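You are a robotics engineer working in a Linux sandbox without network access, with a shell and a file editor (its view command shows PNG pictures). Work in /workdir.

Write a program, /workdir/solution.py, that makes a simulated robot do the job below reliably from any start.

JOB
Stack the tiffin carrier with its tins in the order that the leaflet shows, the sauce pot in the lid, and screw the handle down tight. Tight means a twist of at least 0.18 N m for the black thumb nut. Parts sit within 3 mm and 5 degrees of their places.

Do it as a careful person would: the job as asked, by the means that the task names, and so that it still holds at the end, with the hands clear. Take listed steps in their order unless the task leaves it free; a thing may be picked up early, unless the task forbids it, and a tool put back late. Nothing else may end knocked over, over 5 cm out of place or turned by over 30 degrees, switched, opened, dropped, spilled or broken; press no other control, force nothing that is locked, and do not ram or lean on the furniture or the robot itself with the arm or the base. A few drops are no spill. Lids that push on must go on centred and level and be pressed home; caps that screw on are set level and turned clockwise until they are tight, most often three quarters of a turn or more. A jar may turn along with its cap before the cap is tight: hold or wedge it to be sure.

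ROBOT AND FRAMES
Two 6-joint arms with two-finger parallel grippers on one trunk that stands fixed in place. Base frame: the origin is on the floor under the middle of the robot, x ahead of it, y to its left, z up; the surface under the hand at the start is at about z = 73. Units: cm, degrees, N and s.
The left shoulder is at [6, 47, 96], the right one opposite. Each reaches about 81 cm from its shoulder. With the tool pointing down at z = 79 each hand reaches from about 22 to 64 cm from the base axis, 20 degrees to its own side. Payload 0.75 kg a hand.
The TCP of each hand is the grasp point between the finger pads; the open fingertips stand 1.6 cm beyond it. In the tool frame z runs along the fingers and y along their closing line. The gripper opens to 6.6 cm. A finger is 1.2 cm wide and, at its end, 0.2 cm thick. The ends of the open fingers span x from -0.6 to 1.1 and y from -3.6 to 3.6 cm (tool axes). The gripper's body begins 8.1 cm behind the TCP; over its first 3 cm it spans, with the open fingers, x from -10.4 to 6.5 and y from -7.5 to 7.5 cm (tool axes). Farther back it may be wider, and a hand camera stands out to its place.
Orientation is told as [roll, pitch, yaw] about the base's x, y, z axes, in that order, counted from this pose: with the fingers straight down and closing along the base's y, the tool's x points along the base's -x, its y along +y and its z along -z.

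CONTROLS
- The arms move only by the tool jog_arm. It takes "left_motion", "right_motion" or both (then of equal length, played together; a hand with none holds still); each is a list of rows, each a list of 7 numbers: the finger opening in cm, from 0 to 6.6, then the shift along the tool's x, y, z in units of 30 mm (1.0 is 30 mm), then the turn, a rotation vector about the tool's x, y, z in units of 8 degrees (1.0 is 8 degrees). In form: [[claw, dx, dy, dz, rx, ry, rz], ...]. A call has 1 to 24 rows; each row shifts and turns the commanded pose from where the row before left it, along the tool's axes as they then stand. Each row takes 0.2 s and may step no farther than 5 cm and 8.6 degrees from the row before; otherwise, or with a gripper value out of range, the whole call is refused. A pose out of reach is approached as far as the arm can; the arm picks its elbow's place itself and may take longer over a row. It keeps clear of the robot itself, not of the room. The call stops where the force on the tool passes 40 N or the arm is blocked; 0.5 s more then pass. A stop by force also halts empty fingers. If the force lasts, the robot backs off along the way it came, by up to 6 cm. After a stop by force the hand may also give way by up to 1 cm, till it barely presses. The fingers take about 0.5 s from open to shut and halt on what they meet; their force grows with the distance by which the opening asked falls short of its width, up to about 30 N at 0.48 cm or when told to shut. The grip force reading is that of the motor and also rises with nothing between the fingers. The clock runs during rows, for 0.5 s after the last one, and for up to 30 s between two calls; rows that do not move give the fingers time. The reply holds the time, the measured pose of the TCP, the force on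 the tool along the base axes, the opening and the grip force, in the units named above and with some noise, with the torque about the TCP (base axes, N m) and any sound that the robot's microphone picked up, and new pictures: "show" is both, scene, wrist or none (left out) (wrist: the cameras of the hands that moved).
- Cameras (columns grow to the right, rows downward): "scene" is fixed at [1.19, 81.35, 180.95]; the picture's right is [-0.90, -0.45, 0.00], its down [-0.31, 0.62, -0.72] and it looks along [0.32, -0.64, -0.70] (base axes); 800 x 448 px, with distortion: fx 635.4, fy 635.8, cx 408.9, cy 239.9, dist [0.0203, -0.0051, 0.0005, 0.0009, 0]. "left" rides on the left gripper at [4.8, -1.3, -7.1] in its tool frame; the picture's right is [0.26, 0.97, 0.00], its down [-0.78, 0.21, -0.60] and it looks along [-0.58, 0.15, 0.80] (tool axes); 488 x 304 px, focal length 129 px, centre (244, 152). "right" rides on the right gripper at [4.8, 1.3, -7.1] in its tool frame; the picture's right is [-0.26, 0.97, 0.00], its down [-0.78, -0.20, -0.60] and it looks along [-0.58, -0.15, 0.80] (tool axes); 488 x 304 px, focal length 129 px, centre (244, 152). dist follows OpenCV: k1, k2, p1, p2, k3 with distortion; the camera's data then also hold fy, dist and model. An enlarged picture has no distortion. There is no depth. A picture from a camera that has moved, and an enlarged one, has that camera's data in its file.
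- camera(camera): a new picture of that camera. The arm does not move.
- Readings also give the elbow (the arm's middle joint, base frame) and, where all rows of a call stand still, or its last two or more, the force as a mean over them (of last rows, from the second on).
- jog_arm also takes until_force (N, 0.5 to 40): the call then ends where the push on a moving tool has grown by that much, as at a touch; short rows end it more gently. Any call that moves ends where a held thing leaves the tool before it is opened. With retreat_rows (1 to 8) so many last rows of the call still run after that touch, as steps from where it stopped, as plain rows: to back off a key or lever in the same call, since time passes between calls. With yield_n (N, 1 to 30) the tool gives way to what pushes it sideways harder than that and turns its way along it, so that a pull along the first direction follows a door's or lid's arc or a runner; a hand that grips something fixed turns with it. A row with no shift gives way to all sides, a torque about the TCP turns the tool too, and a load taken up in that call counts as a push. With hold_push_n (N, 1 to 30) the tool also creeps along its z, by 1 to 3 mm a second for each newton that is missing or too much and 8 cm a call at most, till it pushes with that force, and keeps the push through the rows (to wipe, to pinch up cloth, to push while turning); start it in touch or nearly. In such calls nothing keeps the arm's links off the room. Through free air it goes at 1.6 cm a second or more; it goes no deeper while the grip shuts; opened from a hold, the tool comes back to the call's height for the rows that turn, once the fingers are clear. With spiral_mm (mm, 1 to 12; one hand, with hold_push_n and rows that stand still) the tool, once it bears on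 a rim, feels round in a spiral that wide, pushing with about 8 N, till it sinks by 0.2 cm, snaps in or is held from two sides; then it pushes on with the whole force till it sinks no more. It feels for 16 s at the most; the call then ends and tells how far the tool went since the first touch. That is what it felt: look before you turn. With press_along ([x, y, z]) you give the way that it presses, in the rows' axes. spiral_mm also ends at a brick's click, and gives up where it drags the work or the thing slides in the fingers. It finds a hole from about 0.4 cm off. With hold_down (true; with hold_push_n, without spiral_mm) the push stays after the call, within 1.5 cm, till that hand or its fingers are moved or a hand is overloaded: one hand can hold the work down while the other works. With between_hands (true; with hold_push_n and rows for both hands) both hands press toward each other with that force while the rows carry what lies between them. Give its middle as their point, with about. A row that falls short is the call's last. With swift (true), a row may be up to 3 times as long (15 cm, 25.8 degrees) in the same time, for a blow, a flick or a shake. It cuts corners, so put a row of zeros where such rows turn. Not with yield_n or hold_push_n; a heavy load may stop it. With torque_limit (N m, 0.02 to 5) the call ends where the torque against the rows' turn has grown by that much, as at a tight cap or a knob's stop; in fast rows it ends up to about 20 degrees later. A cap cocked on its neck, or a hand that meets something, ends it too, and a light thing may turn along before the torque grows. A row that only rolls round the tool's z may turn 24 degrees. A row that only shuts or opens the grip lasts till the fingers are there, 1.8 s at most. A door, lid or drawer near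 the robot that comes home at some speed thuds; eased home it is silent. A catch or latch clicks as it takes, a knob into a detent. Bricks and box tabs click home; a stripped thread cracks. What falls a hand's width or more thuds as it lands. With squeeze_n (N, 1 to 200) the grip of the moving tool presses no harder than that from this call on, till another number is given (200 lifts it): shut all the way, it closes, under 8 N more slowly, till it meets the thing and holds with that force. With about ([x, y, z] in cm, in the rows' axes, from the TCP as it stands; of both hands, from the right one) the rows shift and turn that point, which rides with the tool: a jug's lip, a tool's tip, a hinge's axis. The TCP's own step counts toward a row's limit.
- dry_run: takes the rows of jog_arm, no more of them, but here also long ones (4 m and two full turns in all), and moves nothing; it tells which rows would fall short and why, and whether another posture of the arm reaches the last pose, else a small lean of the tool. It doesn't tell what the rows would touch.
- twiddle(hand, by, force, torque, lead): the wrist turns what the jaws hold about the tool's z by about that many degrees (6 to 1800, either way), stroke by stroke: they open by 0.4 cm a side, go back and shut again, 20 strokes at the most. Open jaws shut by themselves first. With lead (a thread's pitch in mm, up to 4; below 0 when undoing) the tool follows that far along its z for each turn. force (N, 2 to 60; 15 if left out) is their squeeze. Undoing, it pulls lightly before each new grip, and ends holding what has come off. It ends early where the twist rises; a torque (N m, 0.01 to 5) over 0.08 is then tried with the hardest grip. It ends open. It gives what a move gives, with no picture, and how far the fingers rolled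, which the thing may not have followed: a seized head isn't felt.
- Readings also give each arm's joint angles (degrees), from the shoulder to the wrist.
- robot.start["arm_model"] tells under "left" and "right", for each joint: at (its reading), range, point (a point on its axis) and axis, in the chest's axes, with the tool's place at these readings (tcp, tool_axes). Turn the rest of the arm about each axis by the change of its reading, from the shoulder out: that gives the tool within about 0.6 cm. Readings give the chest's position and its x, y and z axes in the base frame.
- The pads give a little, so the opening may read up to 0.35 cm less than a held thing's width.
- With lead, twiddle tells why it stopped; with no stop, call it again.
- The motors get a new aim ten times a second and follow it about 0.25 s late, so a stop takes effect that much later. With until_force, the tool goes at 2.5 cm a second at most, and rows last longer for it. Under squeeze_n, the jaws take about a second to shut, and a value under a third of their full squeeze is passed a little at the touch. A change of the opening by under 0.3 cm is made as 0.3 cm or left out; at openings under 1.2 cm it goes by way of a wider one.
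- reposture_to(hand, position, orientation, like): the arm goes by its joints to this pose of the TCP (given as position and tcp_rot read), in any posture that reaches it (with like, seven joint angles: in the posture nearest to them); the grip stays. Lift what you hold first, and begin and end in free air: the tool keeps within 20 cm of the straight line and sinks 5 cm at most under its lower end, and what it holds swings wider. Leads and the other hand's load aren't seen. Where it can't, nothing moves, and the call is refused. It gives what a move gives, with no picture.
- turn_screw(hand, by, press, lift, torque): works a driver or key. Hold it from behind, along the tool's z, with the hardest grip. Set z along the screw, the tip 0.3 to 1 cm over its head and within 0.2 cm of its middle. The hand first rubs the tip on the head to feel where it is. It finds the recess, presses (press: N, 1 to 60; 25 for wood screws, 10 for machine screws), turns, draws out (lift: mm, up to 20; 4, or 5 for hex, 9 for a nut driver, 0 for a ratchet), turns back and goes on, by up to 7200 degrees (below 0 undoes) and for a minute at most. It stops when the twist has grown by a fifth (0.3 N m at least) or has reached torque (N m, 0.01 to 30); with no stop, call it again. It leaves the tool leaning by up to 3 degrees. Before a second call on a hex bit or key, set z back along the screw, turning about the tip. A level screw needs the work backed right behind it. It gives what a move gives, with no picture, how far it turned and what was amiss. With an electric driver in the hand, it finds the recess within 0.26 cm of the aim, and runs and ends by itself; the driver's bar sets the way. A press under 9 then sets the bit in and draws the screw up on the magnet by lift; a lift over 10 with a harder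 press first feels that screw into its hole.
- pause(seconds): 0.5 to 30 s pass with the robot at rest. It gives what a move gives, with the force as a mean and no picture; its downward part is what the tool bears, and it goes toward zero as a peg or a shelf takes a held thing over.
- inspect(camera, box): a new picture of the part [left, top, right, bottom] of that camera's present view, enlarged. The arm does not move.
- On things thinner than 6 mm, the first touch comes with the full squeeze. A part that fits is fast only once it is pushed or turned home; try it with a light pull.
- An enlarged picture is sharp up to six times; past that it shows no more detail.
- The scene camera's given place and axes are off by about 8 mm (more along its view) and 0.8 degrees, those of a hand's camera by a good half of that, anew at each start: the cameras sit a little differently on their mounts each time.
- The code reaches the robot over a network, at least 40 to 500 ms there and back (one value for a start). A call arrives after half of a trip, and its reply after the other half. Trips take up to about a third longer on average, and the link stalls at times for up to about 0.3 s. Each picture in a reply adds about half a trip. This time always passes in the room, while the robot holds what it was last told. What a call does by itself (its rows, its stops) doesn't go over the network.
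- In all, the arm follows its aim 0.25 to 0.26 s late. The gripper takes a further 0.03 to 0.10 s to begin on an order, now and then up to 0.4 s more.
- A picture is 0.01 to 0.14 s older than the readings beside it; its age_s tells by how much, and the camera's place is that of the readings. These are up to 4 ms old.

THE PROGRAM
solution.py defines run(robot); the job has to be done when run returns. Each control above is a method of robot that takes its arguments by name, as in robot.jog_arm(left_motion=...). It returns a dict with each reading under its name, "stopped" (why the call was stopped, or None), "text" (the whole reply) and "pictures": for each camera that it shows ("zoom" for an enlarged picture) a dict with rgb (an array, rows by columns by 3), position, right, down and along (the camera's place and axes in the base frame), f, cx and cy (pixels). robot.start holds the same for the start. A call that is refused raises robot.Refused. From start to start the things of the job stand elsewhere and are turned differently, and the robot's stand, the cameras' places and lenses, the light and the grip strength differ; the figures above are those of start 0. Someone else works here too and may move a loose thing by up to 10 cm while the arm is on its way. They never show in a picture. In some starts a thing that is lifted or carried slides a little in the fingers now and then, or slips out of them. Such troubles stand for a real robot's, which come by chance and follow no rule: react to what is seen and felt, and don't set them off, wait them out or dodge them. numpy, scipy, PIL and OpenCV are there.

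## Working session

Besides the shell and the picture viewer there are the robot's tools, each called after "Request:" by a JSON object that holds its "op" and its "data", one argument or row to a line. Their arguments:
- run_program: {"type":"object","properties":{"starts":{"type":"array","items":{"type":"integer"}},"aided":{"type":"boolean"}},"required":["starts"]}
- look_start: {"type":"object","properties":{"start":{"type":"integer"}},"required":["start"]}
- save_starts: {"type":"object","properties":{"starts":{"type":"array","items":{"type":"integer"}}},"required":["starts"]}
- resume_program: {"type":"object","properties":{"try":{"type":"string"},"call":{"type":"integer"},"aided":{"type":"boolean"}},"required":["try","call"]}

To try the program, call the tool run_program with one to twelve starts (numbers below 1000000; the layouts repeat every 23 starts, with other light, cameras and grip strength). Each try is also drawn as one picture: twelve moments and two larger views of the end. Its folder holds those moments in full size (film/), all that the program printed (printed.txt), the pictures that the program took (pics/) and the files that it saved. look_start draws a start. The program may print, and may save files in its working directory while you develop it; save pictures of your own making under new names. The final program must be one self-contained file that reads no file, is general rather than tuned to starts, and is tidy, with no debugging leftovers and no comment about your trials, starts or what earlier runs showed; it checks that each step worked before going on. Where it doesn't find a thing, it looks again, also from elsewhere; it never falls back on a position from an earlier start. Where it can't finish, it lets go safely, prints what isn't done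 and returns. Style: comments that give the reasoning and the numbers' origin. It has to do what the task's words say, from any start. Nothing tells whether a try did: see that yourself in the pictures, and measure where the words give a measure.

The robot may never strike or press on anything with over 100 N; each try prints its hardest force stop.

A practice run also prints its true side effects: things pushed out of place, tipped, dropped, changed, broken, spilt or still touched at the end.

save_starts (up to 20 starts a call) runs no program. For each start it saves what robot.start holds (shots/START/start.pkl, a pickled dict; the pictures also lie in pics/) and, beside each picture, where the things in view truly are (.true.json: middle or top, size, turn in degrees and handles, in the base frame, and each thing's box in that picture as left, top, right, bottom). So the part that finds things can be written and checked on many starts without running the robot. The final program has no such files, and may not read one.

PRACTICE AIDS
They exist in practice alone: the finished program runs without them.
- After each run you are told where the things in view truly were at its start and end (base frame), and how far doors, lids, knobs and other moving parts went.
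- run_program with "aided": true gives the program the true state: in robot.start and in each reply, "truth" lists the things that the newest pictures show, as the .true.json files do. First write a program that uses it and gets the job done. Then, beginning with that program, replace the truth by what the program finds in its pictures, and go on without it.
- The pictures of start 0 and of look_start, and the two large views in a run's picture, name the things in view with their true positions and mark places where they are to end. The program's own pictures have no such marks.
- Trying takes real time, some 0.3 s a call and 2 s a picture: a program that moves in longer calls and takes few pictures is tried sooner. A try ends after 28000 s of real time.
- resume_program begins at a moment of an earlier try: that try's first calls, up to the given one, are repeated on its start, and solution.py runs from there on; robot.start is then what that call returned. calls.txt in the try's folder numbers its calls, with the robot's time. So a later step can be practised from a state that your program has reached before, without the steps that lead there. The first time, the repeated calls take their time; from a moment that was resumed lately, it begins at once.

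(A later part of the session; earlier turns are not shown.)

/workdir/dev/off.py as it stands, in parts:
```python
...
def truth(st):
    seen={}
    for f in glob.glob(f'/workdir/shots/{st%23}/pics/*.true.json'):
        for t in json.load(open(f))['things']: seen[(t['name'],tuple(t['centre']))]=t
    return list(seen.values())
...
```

```bash
cd /workdir && cat src/9b_plans.py src/9c_worker.py src/9d_fitter.py
```

```text
# ---------------------------------------------------------------------------
# Grasps, and choosing where to take and to put things
# ---------------------------------------------------------------------------

# pose: the tool in the thing's frame. opening: the fingers on the way in. width: what they close on.
# fits: the part can go onto the carrier when held so.
Grasp = collections.namedtuple("Grasp", "pose opening width cost fits")
ABOVE = 5.      # the hand looks from this high over a grasp, and leaves by the same way


def pinch(azimuth, radius, z, spin, lean, depth):
    """A tool whose pads meet a point, with the fingertips `depth` beyond it, leaning about its closing line.

    At a spin of 90 degrees the closing line is radial. The pads' middle is 0.2 cm along the tool's x.
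    A leaning finger's corner hangs lower, so it goes in less deep.
    """
    return (turn_z(azimuth) @ shift(radius, 0, z) @ turn_z(spin) @ DOWN @ turn_y(lean)
            @ shift(-.2 * (radius > 0), 0, depth - 1.6 - .55 * abs(np.sin(lean * RAD))))


@functools.lru_cache(None)
def grasps(kind, side):
    leans, found = (0, 12, -12, 24, -24), []
    for azimuth, lean in itertools.product(range(0, 360, 15), leans):
        cost, from_ear = abs(lean) / 12, min(azimuth % 180, -azimuth % 180)
        if kind == "tin" and from_ear >= 30:
            # By the wall, short of the food. Only half way between the ears does the hand pass
            # between the rods, and only on one side of the fingers does the camera see an ear.
            found += [Grasp(pinch(azimuth, 5.36, 3., spin * side, lean, .85), 2.6, .26, cost + (spin > 0),
                            from_ear == 90 and spin < 0 and not lean) for spin in (-90, 90)]
        elif kind == "lid":
            found.append(Grasp(pinch(azimuth, 0, 1.1, 90, lean, .45), OPEN, 5.2, cost, not from_ear and cost < 2))
        elif kind == "pot":
            found.append(Grasp(pinch(azimuth, 0, 2., 90, lean, .45), 6.2, 4.4, cost, cost < 2))
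        elif kind == "nut":
            found.append(Grasp(pinch(azimuth, 0, 1.3, 90, lean, .65), 4., 2.6, cost, not lean))
        elif kind == "handle" and not from_ear:
            found.append(Grasp(pinch(azimuth, 0, 4.4, 0, lean, .9), 3.6, 1.64, cost, cost < 2))
        elif kind == "frame" and not from_ear:
            # By a rod below its thread, closing along the frame so that it can't swing down.
            found += [Grasp(pinch(azimuth, ROD_X, 16.2, spin, lean, .8), 3., .6, cost, False) for spin in (-90, 90)]
    return found


def merit(arm, pose, grasp, room):
    """How good a grasp of a thing at `pose` is; None where it is out of reach or too close to something."""
    tool = pose @ grasp.pose
    ease = arm.ease(tool)
    ease = min(ease, arm.ease(shift(z=ABOVE) @ tool)) if ease > 2 else ease
    if ease <= 2:
        return None
    clear = min(room.around(arm, shift(z=z) @ tool, grasp.opening) for z in (0, 2.5))
    above = room.around(arm, shift(z=ABOVE) @ tool, OPEN) if clear > .5 else 0
    if above < 1:
        return None
    return min(ease, 20) / 10 + min(clear, above, 2.5) - grasp.cost


def ranked(arm, thing, pose, room, fitting=False):
    """The possible grasps of a thing at `pose` as (merit, grasp), best first."""
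    options = [(merit(arm, pose, grasp, room), grasp) for grasp in grasps(thing.kind, arm.side)
               if grasp.fits or not fitting]
    return sorted((option for option in options if option[0] is not None), key=lambda option: -option[0])


def spots(world, margin, step):
    """Level places on the board, `margin` within its edge."""
    points = carry(world.board.pose, [[u, v, .8] for u in np.arange(margin - 44, 44.1 - margin, step)
                                      for v in np.arange(margin - 17, 17.1 - margin, step)])
    return np.c_[points[:, :2], np.full(len(points), BOARD_TOP)]


def reach(arm, points):
    return np.linalg.norm((points - arm.shoulder)[..., :2], axis=-1)


def plan_move(world, thing, wanted, added=()):
    """An arm, its grasp and a free place to take a thing to; None if there are none.

    `wanted(place, room)` gives a place's merit, or None. Shapes in `added` will come to stand in the room.
    """
    left, right = world.arms
    now, later = Room(world, thing), Room(world, thing, added=added)
    radius = {"nut": 1.3, "pot": 2.2, "handle": 5.}.get(thing.kind, TIN_RADIUS)
    points = spots(world, min(radius + 1.5, 4.), 2.)
    free = np.array([np.linalg.norm(later.cloud[:, :2] - point[:2], axis=1).min() for point in points]) - radius
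    for arm in (right, left):
        picks, plans, good = ranked(arm, thing, thing.pose, now), [], 0
        # Roomy places come first that the right hand reaches with ease; a leaning tool reaches 8 cm farther.
        cost = np.abs(reach(right, points) - 43).clip(9) + reach(arm, points).clip(58) - 2 * free.clip(max=7)
        cost += .1 * np.linalg.norm(points - thing.pose[:3, 3], axis=1)
        possible = (free > 1.2) & (reach(arm, points) < 66 + radius) & bool(picks)
        for point in points[possible][np.argsort(cost[possible])][:80]:
            before, worth = len(plans), None
            for angle in range(0, 360, 15 if radius > 3 else 45):
                place = shift(*point) @ turn_z(angle)
                if world.inside(feet(thing, place)).min() < 2.5 or later.round_thing(thing.solids, place) < 1.2:
                    continue
                worth = wanted(place, later) if radius > 3 or not angle else worth
                both = ((merit(arm, place, grasp, now), first, grasp) for first, grasp in picks)
                option = worth is not None and next((option for option in both if option[0] is not None), None)
                if option:
                    # A long turn of the wrist makes a thing swing in the fingers.
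                    turn = abs(arm.joints(place @ option[2].pose)[5] - arm.joints(thing.pose @ option[2].pose)[5])
                    plans.append((worth + option[0] + option[1] - turn / 180, arm, option[2], place))
            good += len(plans) > before
            if good == 4:
                break
        if plans:
            return max(plans, key=lambda plan: plan[0])[1:]
    return None


def best_merit(arm, thing, place, room, fitting):
    return max((worth for worth, _ in ranked(arm, thing, place, room, fitting)), default=None)


# ---------------------------------------------------------------------------
# Taking things and putting them down
# ---------------------------------------------------------------------------

class Worker(Scout):
    def pick(self, arm, thing, grasp):
        """Takes a thing. False if it turns out to stand elsewhere, so that the grasp must be chosen anew."""
        self.make_way(arm, thing.pose)
        arm.claw = OPEN
        self.travel(arm, shift(z=ABOVE) @ thing.pose @ grasp.pose)
        if not self.confirm(thing, [arm.picture()]):
            return False
        arm.claw = grasp.opening
        arm.settle(shift(z=2.5) @ thing.pose @ grasp.pose, .3, 2)
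        if not self.confirm(thing, [arm.picture()]):
            return False
        goal = thing.pose @ grasp.pose
        arm.settle(shift(z=1) @ goal, .2, 3)
        arm.settle(goal, step=.5)
        debug("at", thing.name, arm.miss(goal), arm.force)
        arm.grip(0)
        debug("shut", arm.gap, grasp.width, arm.miss(goal))
        if not grasp.width - .45 < arm.gap < grasp.width + .3 or arm.gap < .12:
            self.withdraw(arm, grasp.opening)
            raise Trouble(f"the fingers missed the {thing.name}")
        self.grasp[arm] = grasp
        thing.place = Place(inv(arm.tool) @ thing.pose, HELD, arm)
        arm.settle(shift(z=3) @ arm.tool, .5, 2, .5)
        self.track(thing, arm.picture())
        return True

    def make_way(self, arm, pose):
        """Parks the other hand if it is near where this one is to work."""
        if apart(self.other(arm).tool, pose) < 30:
            self.park(self.other(arm))

    def withdraw(self, arm, opening, height=ABOVE):
        arm.grip(opening)
        arm.move(shift(z=height) @ arm.tool)

    def put(self, arm, place):
        thing = self.load(arm)
        self.make_way(arm, place)
        self.travel(arm, shift(z=2.5) @ place @ inv(thing.place.pose))
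        self.track(thing, arm.picture())
        goal = place @ inv(thing.place.pose)
        arm.settle(shift(z=.8) @ goal, .3, 3)
        arm.settle(goal, .2, 2, .3)
        debug("put", thing.name, arm.miss(goal), arm.force)
        self.stand(thing, thing.pose)
        self.withdraw(arm, self.grasp[arm].opening)
        arm.grip(OPEN)
        self.confirm(thing, [arm.picture()])

    def relocate(self, thing, wanted, added=()):
        """Moves a thing to a place that is `wanted`. False if there is no way to."""
        plan = plan_move(self.world, thing, wanted, added)
        if plan:
            arm, grasp, place = plan
            debug("relocate", thing.name, arm.name, pp(place), grasp.cost)
            if self.pick(arm, thing, grasp):
                self.put(arm, place)
        return bool(plan)

    def fetch(self, thing):
        """Gets a thing into the right hand, held so that it can go onto the carrier."""
        arm = self.right
        for _ in range(7):
            if self.load(arm) is thing:
                return
            room = Room(self.world, thing)
            options = ranked(arm, thing, thing.pose, room, fitting=True)
            if options:
                self.pick(arm, thing, options[0][1])
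            elif not self.relocate(thing, lambda place, room: best_merit(arm, thing, place, room, True)):
                # Second best is a place from which the right hand can move it on.
                if ranked(arm, thing, thing.pose, room) or not self.relocate(
                        thing, lambda place, room: best_merit(arm, thing, place, room, False)):
                    break
        raise Trouble(f"the {thing.name} could not be taken")


# ---------------------------------------------------------------------------
# Fitting the parts. The right hand does it; the left one's camera watches from the side.
# ---------------------------------------------------------------------------

# pose: where a part ends, in the frame's axes. leads: its points that have to find their way in,
# which are its holes' lower ends or the middle of its underside. entry: how far above its end they do.
Seat = collections.namedtuple("Seat", "pose leads entry")
BASE_HEIGHT = .8


def seats(order):
    """The parts' names and seats, in the order in which they go on."""
    def on_rods(z, hole):
        return Seat(shift(z=z), RODS + hole * UP, ROD_TOP - z - hole)

    lid, middle = BASE_HEIGHT + 4 * TIN_HEIGHT, np.zeros((1, 3))
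    handle, nuts = lid + .9, lid + .9 + .41     # the thicknesses of the lid's and the handle's ears
    plan = {f"{colour} tin": on_rods(BASE_HEIGHT + i * TIN_HEIGHT, 2.28) for i, colour in enumerate(order)}
    plan |= {"lid": on_rods(lid, .13), "pot": Seat(shift(z=lid + .42), middle, 1.18), "handle": on_rods(handle, 0)}
    return plan | {f"nut {i + 1}": Seat(shift(x, 0, nuts), middle, ROD_TOP - nuts) for i, x in enumerate(RODS[:, 0])}


SHOVED = np.array([.5, .5, .1, 2, 2, 3])        # the carrier's doubts while a part bears on its rods
WATCH = 37      # degrees between the line of the rods and the left camera's view, away from the right arm
FULL_CARRIER = (Cylinder(5.6, 0, 15), Block((-8.5, 8.5), (-1.1, 1.1), (0, ROD_TOP)))


def camera_at(arm, eye, target):
    """The tool's pose that puts its camera at `eye`, with `target` 22 degrees off its axis, away from the fingers."""
    along = (target - eye) / np.linalg.norm(target - eye)
    down = UP - along * along[2]        # the camera hangs below the hand, so its picture is upside down
    down /= np.linalg.norm(down)
    pose = shift(*eye)
    pose[:3, :3] = np.c_[np.cross(down, along), down, along]
    return pose @ turn_x(-22) @ inv(arm.mount)


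def crowds(thing, pose, carrier):
    """Whether a thing at `pose` is too near the carrier for a hand to get at it.

    The hand's body is 6.5 cm deep on its slimmest side; a tin can be taken by its far wall.
    """
    x, y, _ = carry(inv(carrier) @ pose, skin(thing.solids)).T
    gap = min(np.hypot(x, y).min() - 5.6, np.hypot((np.abs(x) - ROD_X).clip(0), y).min() - 1.1)
    return gap < (1.8 if thing.kind == "tin" else 6.5)


class Fitter(Worker):
    def __init__(self, robot):
        super().__init__(robot)
        self.grasp, self.seat = {}, {}

    def loose(self):
        return [thing for thing in self.world.things if thing not in (self.frame, self.world.board)]

    def in_reach(self, pose):
        """With the tool upright over a rod, the right arm is all but straight at 55 cm."""
        spans = reach(self.right, carry(pose, RODS))
        return spans.max() < 55 and spans.min() > 36 and np.ptp(spans) < 7 and tilt(pose) < 2

    def work_places(self):
        """Places for the frame where the right hand gets at both rods, the least crowded first."""
        arm = self.right
        points = spots(self.world, 6.5, 1.)
        points = points[np.abs(reach(arm, points) - 46) < 5.5]
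        places = [shift(*point) @ turn_z(np.arctan2(*(point - arm.shoulder)[1::-1]) / RAD + 80) for point in points]

        def cost(place):
            # At y = -16 the left camera gets near enough, and the strip that both hands reach stays free.
            return (10 * sum(crowds(thing, thing.pose, place) for thing in self.loose())
                    + .2 * apart(place, self.frame.pose) + max(abs(place[1, 3] + 16), 2) ** 2 / 4)

        return [place @ turn_z(angle) for place in sorted(places, key=cost)[:40] for angle in (0, 180)]

    def set_up(self):
        """Brings the frame within reach, after clearing a place for it."""
        arm, frame = self.right, self.frame
        for _ in range(8):
            if self.in_reach(frame.pose):
                return
            room = Room(self.world, frame)
            picks = ranked(arm, frame, frame.pose, room)
            plan = next(((grasp, place) for place in self.work_places() for _, grasp in picks
                         if min(arm.ease(shift(z=z) @ place @ grasp.pose) for z in (0, ABOVE)) > 5
                         and abs(arm.joints(place @ grasp.pose)[5] - arm.joints(frame.pose @ grasp.pose)[5]) < 90), None)
            if not plan:
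                raise Trouble("the frame is out of reach")
            grasp, place = plan
            debug("work place", pp(place), grasp.cost)
            then = Room(self.world, *self.world.things, added=[(FULL_CARRIER, place)])
            blockers = [thing for thing in self.loose() if crowds(thing, thing.pose, place) or (
                apart(thing.pose, place) < 20 and not any(ranked(a, thing, thing.pose, then) for a in self.arms))]
            if blockers:
                self.clear(blockers[0], place)
            elif self.pick(arm, frame, grasp):
                self.put(arm, place)
        raise Trouble("the frame could not be brought within reach")

    def clear(self, thing, carrier):
        """Moves a thing away from the carrier's place, if possible to where it can be taken for fitting."""
        def wanted(place, room):
            if not crowds(thing, place, carrier):
                return best_merit(self.right, thing, place, room, True) or -3

        if not self.relocate(thing, wanted, [(FULL_CARRIER, carrier)]):
            raise Trouble(f"the {thing.name} can't be moved out of the way")

    def watch(self):
        """Brings the left camera to where it sees the rod that the right hand hides from its own."""
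        arm, top = self.left, carry(self.frame.pose, [0, 0, ROD_TOP])
        line = heading(self.frame.pose) % 180
        views = [camera_at(arm, top + carry(turn_z(line - aside) @ turn_y(-above), [27, 0, 0]), top - 5 * UP)
                 for aside in (WATCH, WATCH + 10, WATCH - 10) for above in (15, 25)]
        view = next((view for view in views if arm.ease(view) > 5), None)
        if view is None:
            raise Trouble("the left camera can't be brought to the carrier")
        if np.linalg.norm(arm.miss(view)[:3]) > 4:
            arm.claw = OPEN
            self.travel(arm, view)

    def facing(self, thing):
        """A held part's seat, turned the way that suits the right hand and the left camera."""
        seat = self.seat[thing.name]

        def worth(angle):
            tool = self.frame.pose @ seat.pose @ turn_z(angle) @ shift(z=seat.entry) @ inv(thing.place.pose)
            # The fingers should be beside a round part as the left camera sees it, not before it.
            hiding = abs(tool[:3, 1] @ carry(turn_z(heading(self.frame.pose) - WATCH), [1, 0, 0]))
            return min(self.right.ease(tool), 30) - 10 * hiding - abs(self.right.joints(tool)[5]) / 30

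        angle = max(range(0, 360, 180 if len(seat.leads) == 2 else 10), key=worth)
        return seat._replace(pose=seat.pose @ turn_z(angle))

    def offsets(self, thing, seat):
        """Where a part's leads are, counted from where they end."""
        return carry(inv(self.frame.pose @ seat.pose) @ thing.pose, seat.leads) - seat.leads

    def over(self, thing, seat, height):
        """The tool's pose that holds a part level at some height over its seat."""
        return upright(self.frame.pose @ seat.pose @ shift(z=height)) @ inv(thing.place.pose)

    def observe(self, thing, seat, touched, zoomed):
        """Measures the carrier and a part with both cameras, and returns the part's offsets.

        The cameras and the carrier get new places: it is the one thing against the other that counts here.
        """
        world, frame = self.world, self.frame
        for arm in self.arms:
            arm.stance = Place(arm.stance.pose, BENT, guess=shift())
        frame.place = Place(frame.pose, SHOVED if touched else FLAT, guess=on_board(frame.pose))
        pictures = [arm.picture() for arm in (self.left, self.right)]
        if thing.place.hand:
            self.track(thing, pictures[1])
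        fits = world.refine(pictures, [frame, thing], (.6, .3), .4)
        debug("whole", np.array([fit.match for fit in fits]), pp(frame.pose), (self.offsets(thing, seat) - seat.entry * UP).ravel() * 10)
        if len(fits) < 3:
            raise Lost(frame)
        if zoomed:
            zooms = [whole.arm.zoom(whole, point, 2.5) for whole in pictures for point in carry(thing.pose, seat.leads)
                     if len(seat.leads) == 1 or whole.shows(carry(inv(whole.camera()), [point]))[0]]
            fits = world.refine([zoom for zoom in zooms if zoom], [frame, thing], (.2, .1), .3)
            debug("zooms", np.array([fit.match for fit in fits]), pp(frame.pose), (self.offsets(thing, seat) - seat.entry * UP).ravel() * 10)
        return self.offsets(thing, seat)

    def line_up(self, thing, seat):
        """Brings a held part's leads to 7 mm over their entries. A hole is 0.7 mm wider all round than a rod."""
        arm = self.right
        arm.settle(self.over(thing, seat, seat.entry + 1.5), .3, 3)
        self.observe(thing, seat, touched=False, zoomed=False)
        arm.settle(self.over(thing, seat, seat.entry + .7), .2)
        self.observe(thing, seat, touched=False, zoomed=True)
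        worst = arm.trim(self.over(thing, seat, seat.entry + .7), carry(thing.place.pose, seat.leads), .035)
        debug("trimmed", worst, (self.offsets(thing, seat) - seat.entry * UP).ravel() * 10)

    def approach(self, thing):
        seat = self.facing(thing)
        self.travel(self.right, self.over(thing, seat, seat.entry + 3.5))
        self.watch()
        self.confirm(self.frame, [self.left.picture()])
        return seat

    def thread(self, thing, seat):
        """Gets a part's holes onto both rods, or the pot into its ring."""
        arm = self.right
        for _ in range(5):
            self.line_up(thing, seat)
            # The shoulder alone lowers the hand by a centimetre; the other joints stick where they are.
            arm.nudge([0, 1.3, 0, 0, 0, 0])
            height = self.offsets(thing, seat)[:, 2].min()
            debug("plunged", (self.offsets(thing, seat) - seat.entry * UP).ravel() * 10)
            arm.move(shift(z=max(seat.entry - 1.2, .3) - height) @ arm.tool, .3)
            offsets = self.observe(thing, seat, touched=True, zoomed=True)
            if offsets[:, 2].max() < seat.entry - .45 and np.abs(offsets[:, :2]).max() < .3:
                return
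            arm.move(shift(z=seat.entry + 1 - offsets[:, 2].min()) @ arm.tool, .5)
        raise Trouble(f"the {thing.name} would not go on")

    def lower(self, thing, seat):
        """Slides a threaded part down, and lets go where it sits."""
        arm = self.right
        self.frame.place = Place(on_board(self.frame.pose), FLAT)
        for height in np.arange(.7, self.offsets(thing, seat)[:, 2].min() - .5, 2.)[::-1]:
            arm.move(self.over(thing, seat, height), .4)
        if seat.entry > 4:
            self.observe(thing, seat, touched=True, zoomed=False)
        arm.settle(self.over(thing, seat, -.05), .15, 2, .3)
        debug("seated", self.offsets(thing, seat).ravel() * 10, arm.force)
        thing.place = Place(thing.pose, HELD)
        arm.grip(self.grasp[arm].opening)
        arm.move(shift(z=3) @ arm.tool, .5)
        offsets = self.observe(thing, seat, touched=False, zoomed=True)
        debug("released", offsets.ravel() * 10, tilt(thing.pose))
        self.add_to_carrier(thing, seat)

    def add_to_carrier(self, thing, seat):
        self.world.things.remove(thing)
        self.frame.solids += tuple(solid.moved(*seat.pose[[0, 2], 3]) for solid in thing.solids)
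        if thing.kind in ("tin", "lid"):
            self.frame.top = *thing.top[:2], seat.pose
```

```bash
cd /workdir && cat dev/harness.py dev/off.py dev/r1.py dev/mk.sh dev/m.py dev/sim.py dev/t4.py dev/all4.sh dev/lay.py; ls runs | tail -50
```

```text
import pickle, time, sys, os, glob, traceback
np.set_printoptions(precision=2, suppress=True, linewidth=200, legacy="1.25")
class Counted:
    def __init__(s, robot, n=0): s.r, s.n, s.start, s.Refused, s.last = robot, n, robot.start, robot.Refused, robot.start
    def __getattr__(s, k):
        f = getattr(s.r, k)
        def call(**a):
            s.last = f(**a); s.n += 1
            if k in ('camera', 'inspect'):
                os.makedirs('rep', exist_ok=True)
                for name, p in s.last['pictures'].items():
                    cv2.imwrite('rep/%04d_%s.png' % (s.n, name), p['rgb'][:, :, ::-1]); pickle.dump({q: v for q, v in p.items() if q != 'rgb'}, open('rep/%04d_%s.pkl' % (s.n, name), 'wb'))
            else: open('moves.txt', 'a').write('%d %s %s\n' % (s.n, k, s.last['text'].replace('\n', ' | ')))
            return s.last
        return call
class _P(pickle.Pickler):
    def persistent_id(s, o):
        if isinstance(o, Counted): return 'robot'
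        if isinstance(o, type) and o.__name__ in globals() and globals()[o.__name__] is o and o.__module__ == Counted.__module__: return 'c:' + o.__name__
        if isinstance(o, dict) and 'pictures' in o: return 'reply'
        if o is Grasp: return 'c:Grasp'
def save(job, tag='', extra=None, name='state'):
    rb = job.arms[0].robot; os.makedirs('rep', exist_ok=True)
    with open(f'rep/{name}_{rb.n}.pkl', 'wb') as f: _P(f).dump((job, extra))
    if tag: print('SAVED', rb.n, tag)
def load(robot, path, cls=None, extra=False):
    rb = Counted(robot, int(path.split('_')[-1][:-4])) if hasattr(robot, 'Refused') else robot
    class U(pickle.Unpickler):
        def persistent_load(s, p): return rb if p == 'robot' else getattr(robot, 'start', {}) if p == 'reply' else globals().get(p[2:], Fitter)
    job, e = U(open(path, 'rb')).load()
    if cls: job.__class__ = cls
    return (job, e) if extra else job
def resume(robot, run, n, cls=None): return load(robot, glob.glob(f'/workdir/runs/{run}*/rep/state_{n}.pkl')[0], cls)
def debug(*a): print(NOW(), *[round(float(x), 2) if isinstance(x, (float, np.floating)) else x for x in a])
_rb = [None]
def NOW(): return '[%s]' % (_rb[0].n if _rb[0] else '')
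_init = Counted.__init__
def _i2(s, *a): _init(s, *a); _rb[0] = s
Counted.__init__ = _i2
def pp(T): return '%s h%.1f t%.1f' % (T[:3, 3], heading(T), tilt(T))
#ONLINE
def _wrap(cls, name):
    f = getattr(cls, name)
    def g(self, *a, **k):
        save(self, '', (a, k), name)
        return f(self, *a, **k)
    setattr(cls, name, g)
for _n in ('observe', 'pick', 'check_seat', 'examine', 'seek'):
    for _c in (Scout, Worker, Fitter):
        if _n in _c.__dict__: _wrap(_c, _n)
import glob,json,pickle,sys,time
exec(''.join(open(f).read() for f in sorted(glob.glob('/workdir/src/[1-9]*.py'))))
np.set_printoptions(precision=2,suppress=True,linewidth=200)
def loadpic(f):
    p=json.load(open(f[:-4]+'.json'));p['rgb']=cv2.imread(f)[:,:,::-1].copy();p['name']=f.split('_')[-1][:-4];return p
def readpose(r,h):
    T=shift(*r[h+'_position']);T[:3,:3]=Rotation.from_euler('xyz',r[h+'_tcp_rot'],degrees=True).as_matrix();return T@DOWN
def truth(st):
    seen={}
    for f in glob.glob(f'/workdir/shots/{st%23}/pics/*.true.json'):
        for t in json.load(open(f))['things']: seen[(t['name'],tuple(t['centre']))]=t
    return list(seen.values())
def sheet(ims,nc,path='/workdir/pics/a.png',w=None):
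    if w: ims=[cv2.resize(i,(w,int(i.shape[0]*w/i.shape[1])),interpolation=cv2.INTER_AREA) for i in ims]
    H=max(i.shape[0] for i in ims);W=max(i.shape[1] for i in ims)
    o=np.zeros((H*((len(ims)+nc-1)//nc),W*nc,3),np.uint8)
    for i,a in enumerate(ims): o[i//nc*H:i//nc*H+a.shape[0],i%nc*W:i%nc*W+a.shape[1]]=a
    cv2.imwrite(path,o)
def draw(pic,u,k=2,im=None,col=(0,255,255)):
    if im is None: im=cv2.resize(pic.rgb[:,:,::-1],None,fx=k,fy=k,interpolation=cv2.INTER_CUBIC)
    for x,y in u: cv2.circle(im,(int(((x+.5)*k-.5)*8),int(((y+.5)*k-.5)*8)),6,col,-1,cv2.LINE_AA,3)
    return im
exec(open('/workdir/dev/harness.py').read().split('#ONLINE')[0])
def rd(run): return glob.glob('/workdir/runs/%s*'%run)[0]
def rep(run,n):
    f=glob.glob('%s/rep/%04d_*.png'%(rd(run),n))[0];p=pickle.load(open(f[:-4]+'.pkl','rb'));p['rgb']=cv2.imread(f)[:,:,::-1].copy();return f.split('_')[-1][:-4],p
class Replay:
    def __init__(s,run,n): s.run,s.n=run,n
    def camera(s,**k):
        s.n+=1;name,p=rep(s.run,s.n);return {'pictures':{name:p}}
    inspect=camera
def replay(run,name,n):
    job,(a,k)=load(Replay(run,n),'%s/rep/%s_%d.pkl'%(rd(run),name,n),extra=True);return job,a,k
SEEN=[]
_pi=Picture.__init__
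def _p2(s,*a): _pi(s,*a);SEEN.append(s)
Picture.__init__=_p2
def overlay(W,p,things,k=2,im=None,col=(0,255,255)):
    for t in things:
        P=inv(p.camera())@p.pose_of(t);pts=outline(t.solids,inv(P)[:3,3],max(.08,4*np.linalg.norm(P[:3,3])/p.f/k),lambda x:p.shows(carry(P,x)))[0]
        for o in W.things:
            if o not in(t,W.board):
                for s in o.solids: pts=pts[~s.hides(carry(inv(o.pose)@t.pose,pts),carry(inv(o.pose),p.camera()[:3,3]),0.)]
        im=draw(p,p.pixels(carry(P,pts)),k,im,col)
    return im
def run(robot):
    job=Fitter(Counted(robot));t0=time.time()
    job.survey();job.seat=seats(('green','red','white','yellow'));save(job,'surveyed')
    job.set_up();save(job,'set up')
    for n in list(job.seat)[:7]:
        t=job.part[n];job.fetch(t);save(job,'fetched '+n);seat=job.approach(t);job.thread(t,seat);job.lower(t,seat);save(job,'lowered '+n)
    print('real',time.time()-t0)
#!/bin/bash
# mk.sh tail.py : build solution.py from src + dev harness + tail
cd /workdir; cat src/[1-9]*.py dev/harness.py $(for f in "$@"; do echo dev/$f; done) > solution.py
import sys,glob,cv2,numpy as np
# m.py run_dir [ncols width] patterns...
d=glob.glob('/workdir/runs/'+sys.argv[1]+'*')[0];nc=int(sys.argv[2]);w=int(sys.argv[3]);fs=[]
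for p in sys.argv[4:]: fs+=sorted(glob.glob(f'{d}/{p}' if '/' in p else f'{d}/rep/{p.zfill(4) if p.isdigit() else p}*.png'))
ims=[]
for f in fs:
    i=cv2.imread(f);i=cv2.resize(i,(w,int(i.shape[0]*w/i.shape[1])),interpolation=cv2.INTER_AREA if w<i.shape[1] else cv2.INTER_CUBIC);cv2.putText(i,f.split('/')[-1][:-4],(3,14),0,.5,(0,0,255),1);ims.append(i)
H=max(i.shape[0] for i in ims);o=np.zeros((H*((len(ims)+nc-1)//nc),w*nc,3),np.uint8)
for k,a in enumerate(ims): o[k//nc*H:k//nc*H+a.shape[0],k%nc*w:k%nc*w+w]=a
cv2.imwrite('/workdir/pics/a.png',o);print(len(fs))
# kinematic mock of the whole job with perfect perception
from off import *
NAMES={'green':'green tin','red ':'red tin','white':'white tin','yellow':'yellow tin','lid':'lid','frame':'frame','pot':'pot','handle':'handle','nut':'nut'}
class Mock:
    def __init__(s,st): s.start=pickle.load(open(f'/workdir/shots/{st}/start.pkl','rb'));s.n=0
def make(cls,st,upright_only=True):
    job=cls(Mock(st));W=job.world;k=0
    for t in truth(st):
        if 'board' in t['name']:
            W.board=Thing('board','board',Place(shift(*t['centre'][:2],73)@turn_z(t['yaw']),FLAT));W.things.append(W.board)
    for t in truth(st):
        for a,b in NAMES.items():
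            if a in t['name'] and 'leaflet' not in t['name']:
                if b=='nut': k+=1;b='nut %d'%k
                th=job.part[b];P=shift(*t['centre'])@turn_z(t['yaw'])
                if t['tilt']>45 and not upright_only: P=P@turn_x(t['tilt'])
                th.place=Place(P@shift(z=-t['size'][2]/2),FLAT);W.things.append(th)
    for a in job.arms:
        def send(aims,a=a,**k):
            a.aim=a.read=aims[-1];a.gap=a.claw;a.robot.n+=1
        a.send=send;a.synced=True;a.aim=a.read=a.parked
        a.follow=lambda q,a=a,**k:a.send([a.forward(x) for x in q]) if len(q) else None
        a.picture=lambda:None
    job.confirm=lambda *a:True;job.track=lambda *a:None
    return job
from sim import *
import sys
class M(Fitter):
    def pick(s,arm,thing,grasp):
        s.make_way(arm,thing.pose)
        arm.claw=OPEN;s.travel(arm,shift(z=ABOVE)@thing.pose@grasp.pose);s.grasp[arm]=grasp
        arm.read=arm.aim=thing.pose@grasp.pose;thing.place=Place(inv(arm.tool)@thing.pose,HELD,arm);arm.claw=arm.gap=grasp.width
        arm.read=arm.aim=shift(z=3)@arm.read;return True
    def put(s,arm,place):
        th=s.load(arm);s.make_way(arm,place);s.travel(arm,shift(z=2.5)@place@inv(th.place.pose));th.place=Place(place,FLAT);arm.claw=arm.gap=OPEN
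        arm.read=arm.aim=shift(z=2.5)@arm.read;s.log.append('%s>%s(%.0f,%.0f)'%(th.name[:3],arm.name[0],*place[:2,3]))
    def go(s):
        s.set_up()
        for n in ('green tin','red tin','white tin','yellow tin','lid','pot','handle','nut 1','nut 2'):
            t=s.part[n];s.fetch(t);a=s.right
            if t.kind=='nut':
                P=max((s.frame.pose@shift(RODS[int(n[-1])-1,0],0,ROD_TOP+2)@turn_z(k) for k in range(0,360,30)),key=lambda p:a.ease(p@inv(t.place.pose)))
            else: P=s.seat_of(t,ROD_TOP+2.5-HOLE.get(t.kind,0))
            s.travel(a,P@inv(t.place.pose));s.watch();s.ease.append(round(a.ease(a.tool)))
            if t.kind in('nut','pot'): s.world.things.remove(t)
            else: s.add_to_carrier(t,s.seat_of(t,s.level))
            a.claw=a.gap=OPEN
import builtins
g=globals()
import off;off.debug=lambda*a:None
for st in map(int,sys.argv[1:]):
    j=make(M,st);j.log=[];j.ease=[];t0=time.time()
    try: j.go();r='ok'
    except Trouble as e: r=str(e)
    print(st,r,' '.join(j.log),min(j.ease,default=0),'%.0fs'%(time.time()-t0),flush=True)
cd /workdir/dev; export OMP_NUM_THREADS=1; (python t4.py 0 1 2 3 4 5 6 7 8 9 10 11 > /tmp/a.txt 2>&1 &  python t4.py 12 13 14 15 16 17 18 19 20 21 22 >/tmp/b.txt 2>&1; wait); cat /tmp/a.txt /tmp/b.txt
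from off import *
for st in range(23):
    T=truth(st);s=''
    for n,k in (('frame','F'),('green','G'),('red ','R'),('white','W'),('yellow','Y'),('lid','L'),('pot','P'),('handle','H'),('nut','N')):
        for t in T:
            if n in t['name']: s+=' %s(%.0f,%.0f%s%s)'%(k,t['centre'][0],t['centre'][1],',%d'%(t['yaw']%180) if k not in 'FPN' else '',' t%d'%t['tilt'] if t['tilt'] else '')
    print(st,s)
013_start1
013_start10
013_start12
013_start13
013_start17
013_start19
013_start21
013_start3
013_start5
013_start7
013_start8
013_start9
023_start5
024_start5
025_start5
```

```bash
cd /workdir && python dev/m.py 025 4 488 417 418 423 425 435 439 460 468 469 474 475 536 537 538 539 554
```

```text
15
```

View /workdir/pics/a.png

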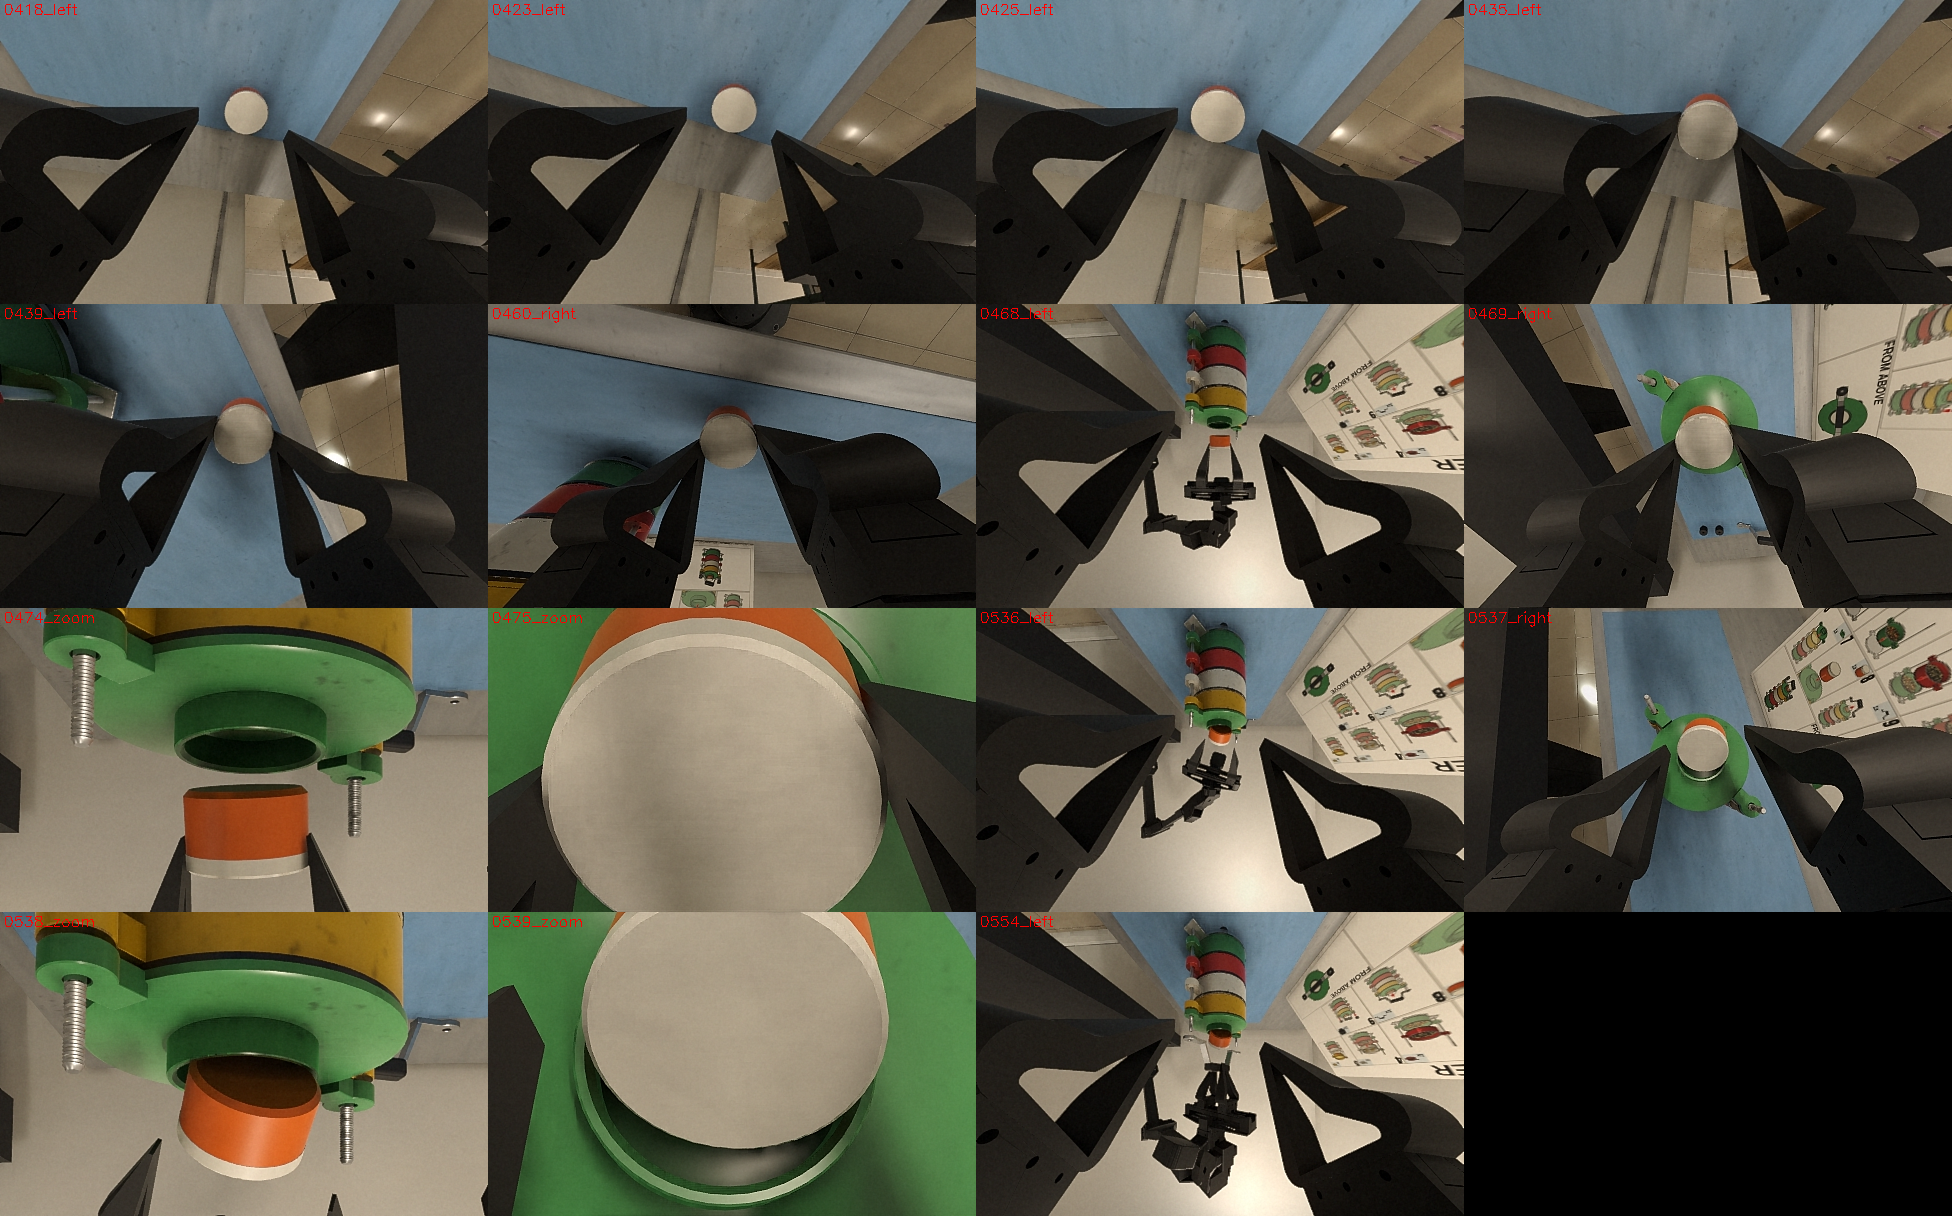

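```bash
cd /workdir && python dev/m.py 025 4 488 549 555 559 560 561 599 600 601 606 607 608 609 610 611 542 544; python - <<'E'
import sys; sys.path.insert(0,'dev')
from off import *
for t in truth(5): print(t['name'],t['centre'],t['size'],t['yaw'],t['tilt'],{k:v for k,v in t.items() if k not in('name','centre','size','yaw','tilt','box')})
E
```

```text
16
green enamel tin [38.0, -26.8, 75.6] [17.0, 11.0, 3.6] -90.0 0 {'foot_top_z': [73.8, 77.4]}
red enamel tin [53.5, 14.2, 75.6] [17.0, 11.0, 3.6] -90.0 0 {'foot_top_z': [73.8, 77.4]}
white enamel tin [53.5, -26.8, 75.6] [17.0, 11.0, 3.6] -90.0 0 {'foot_top_z': [73.8, 77.4]}
yellow enamel tin [32.9, 17.9, 75.6] [17.0, 11.0, 3.6] 98.0 0 {'foot_top_z': [73.8, 77.4]}
carrier lid [51.8, 36.0, 74.6] [17.0, 11.2, 1.6] -157.0 0 {'foot_top_z': [73.8, 75.4]}
orange sauce pot [37.8, 34.1, 75.1] [4.4, 4.4, 2.7] -163.0 0 {'foot_top_z': [73.8, 76.5]}
carrier handle [51.4, -48.8, 76.4] [17.0, 2.2, 5.2] -21.0 0 {'foot_top_z': [73.8, 79.0]}
black thumb nut [37.8, -45.9, 74.8] [2.6, 2.6, 2.0] 65.0 0 {'foot_top_z': [73.8, 75.8]}
black thumb nut [32.9, -45.1, 74.8] [2.6, 2.6, 2.0] -177.0 0 {'foot_top_z': [73.8, 75.8]}
carrier frame [47.5, -6.3, 83.0] [17.0, 11.2, 18.5] -90.0 0 {'foot_top_z': [73.8, 92.3]}
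blue prep board [44.5, -6.3, 73.4] [88.0, 34.0, 0.8] -90.0 0 {'foot_top_z': [73.0, 73.8]}
tiffin leaflet [74.8, -8.6, 86.3] [42.0, 19.3, 26.5] -91.0 0 {'foot_top_z': [73.0, 99.5]}
```

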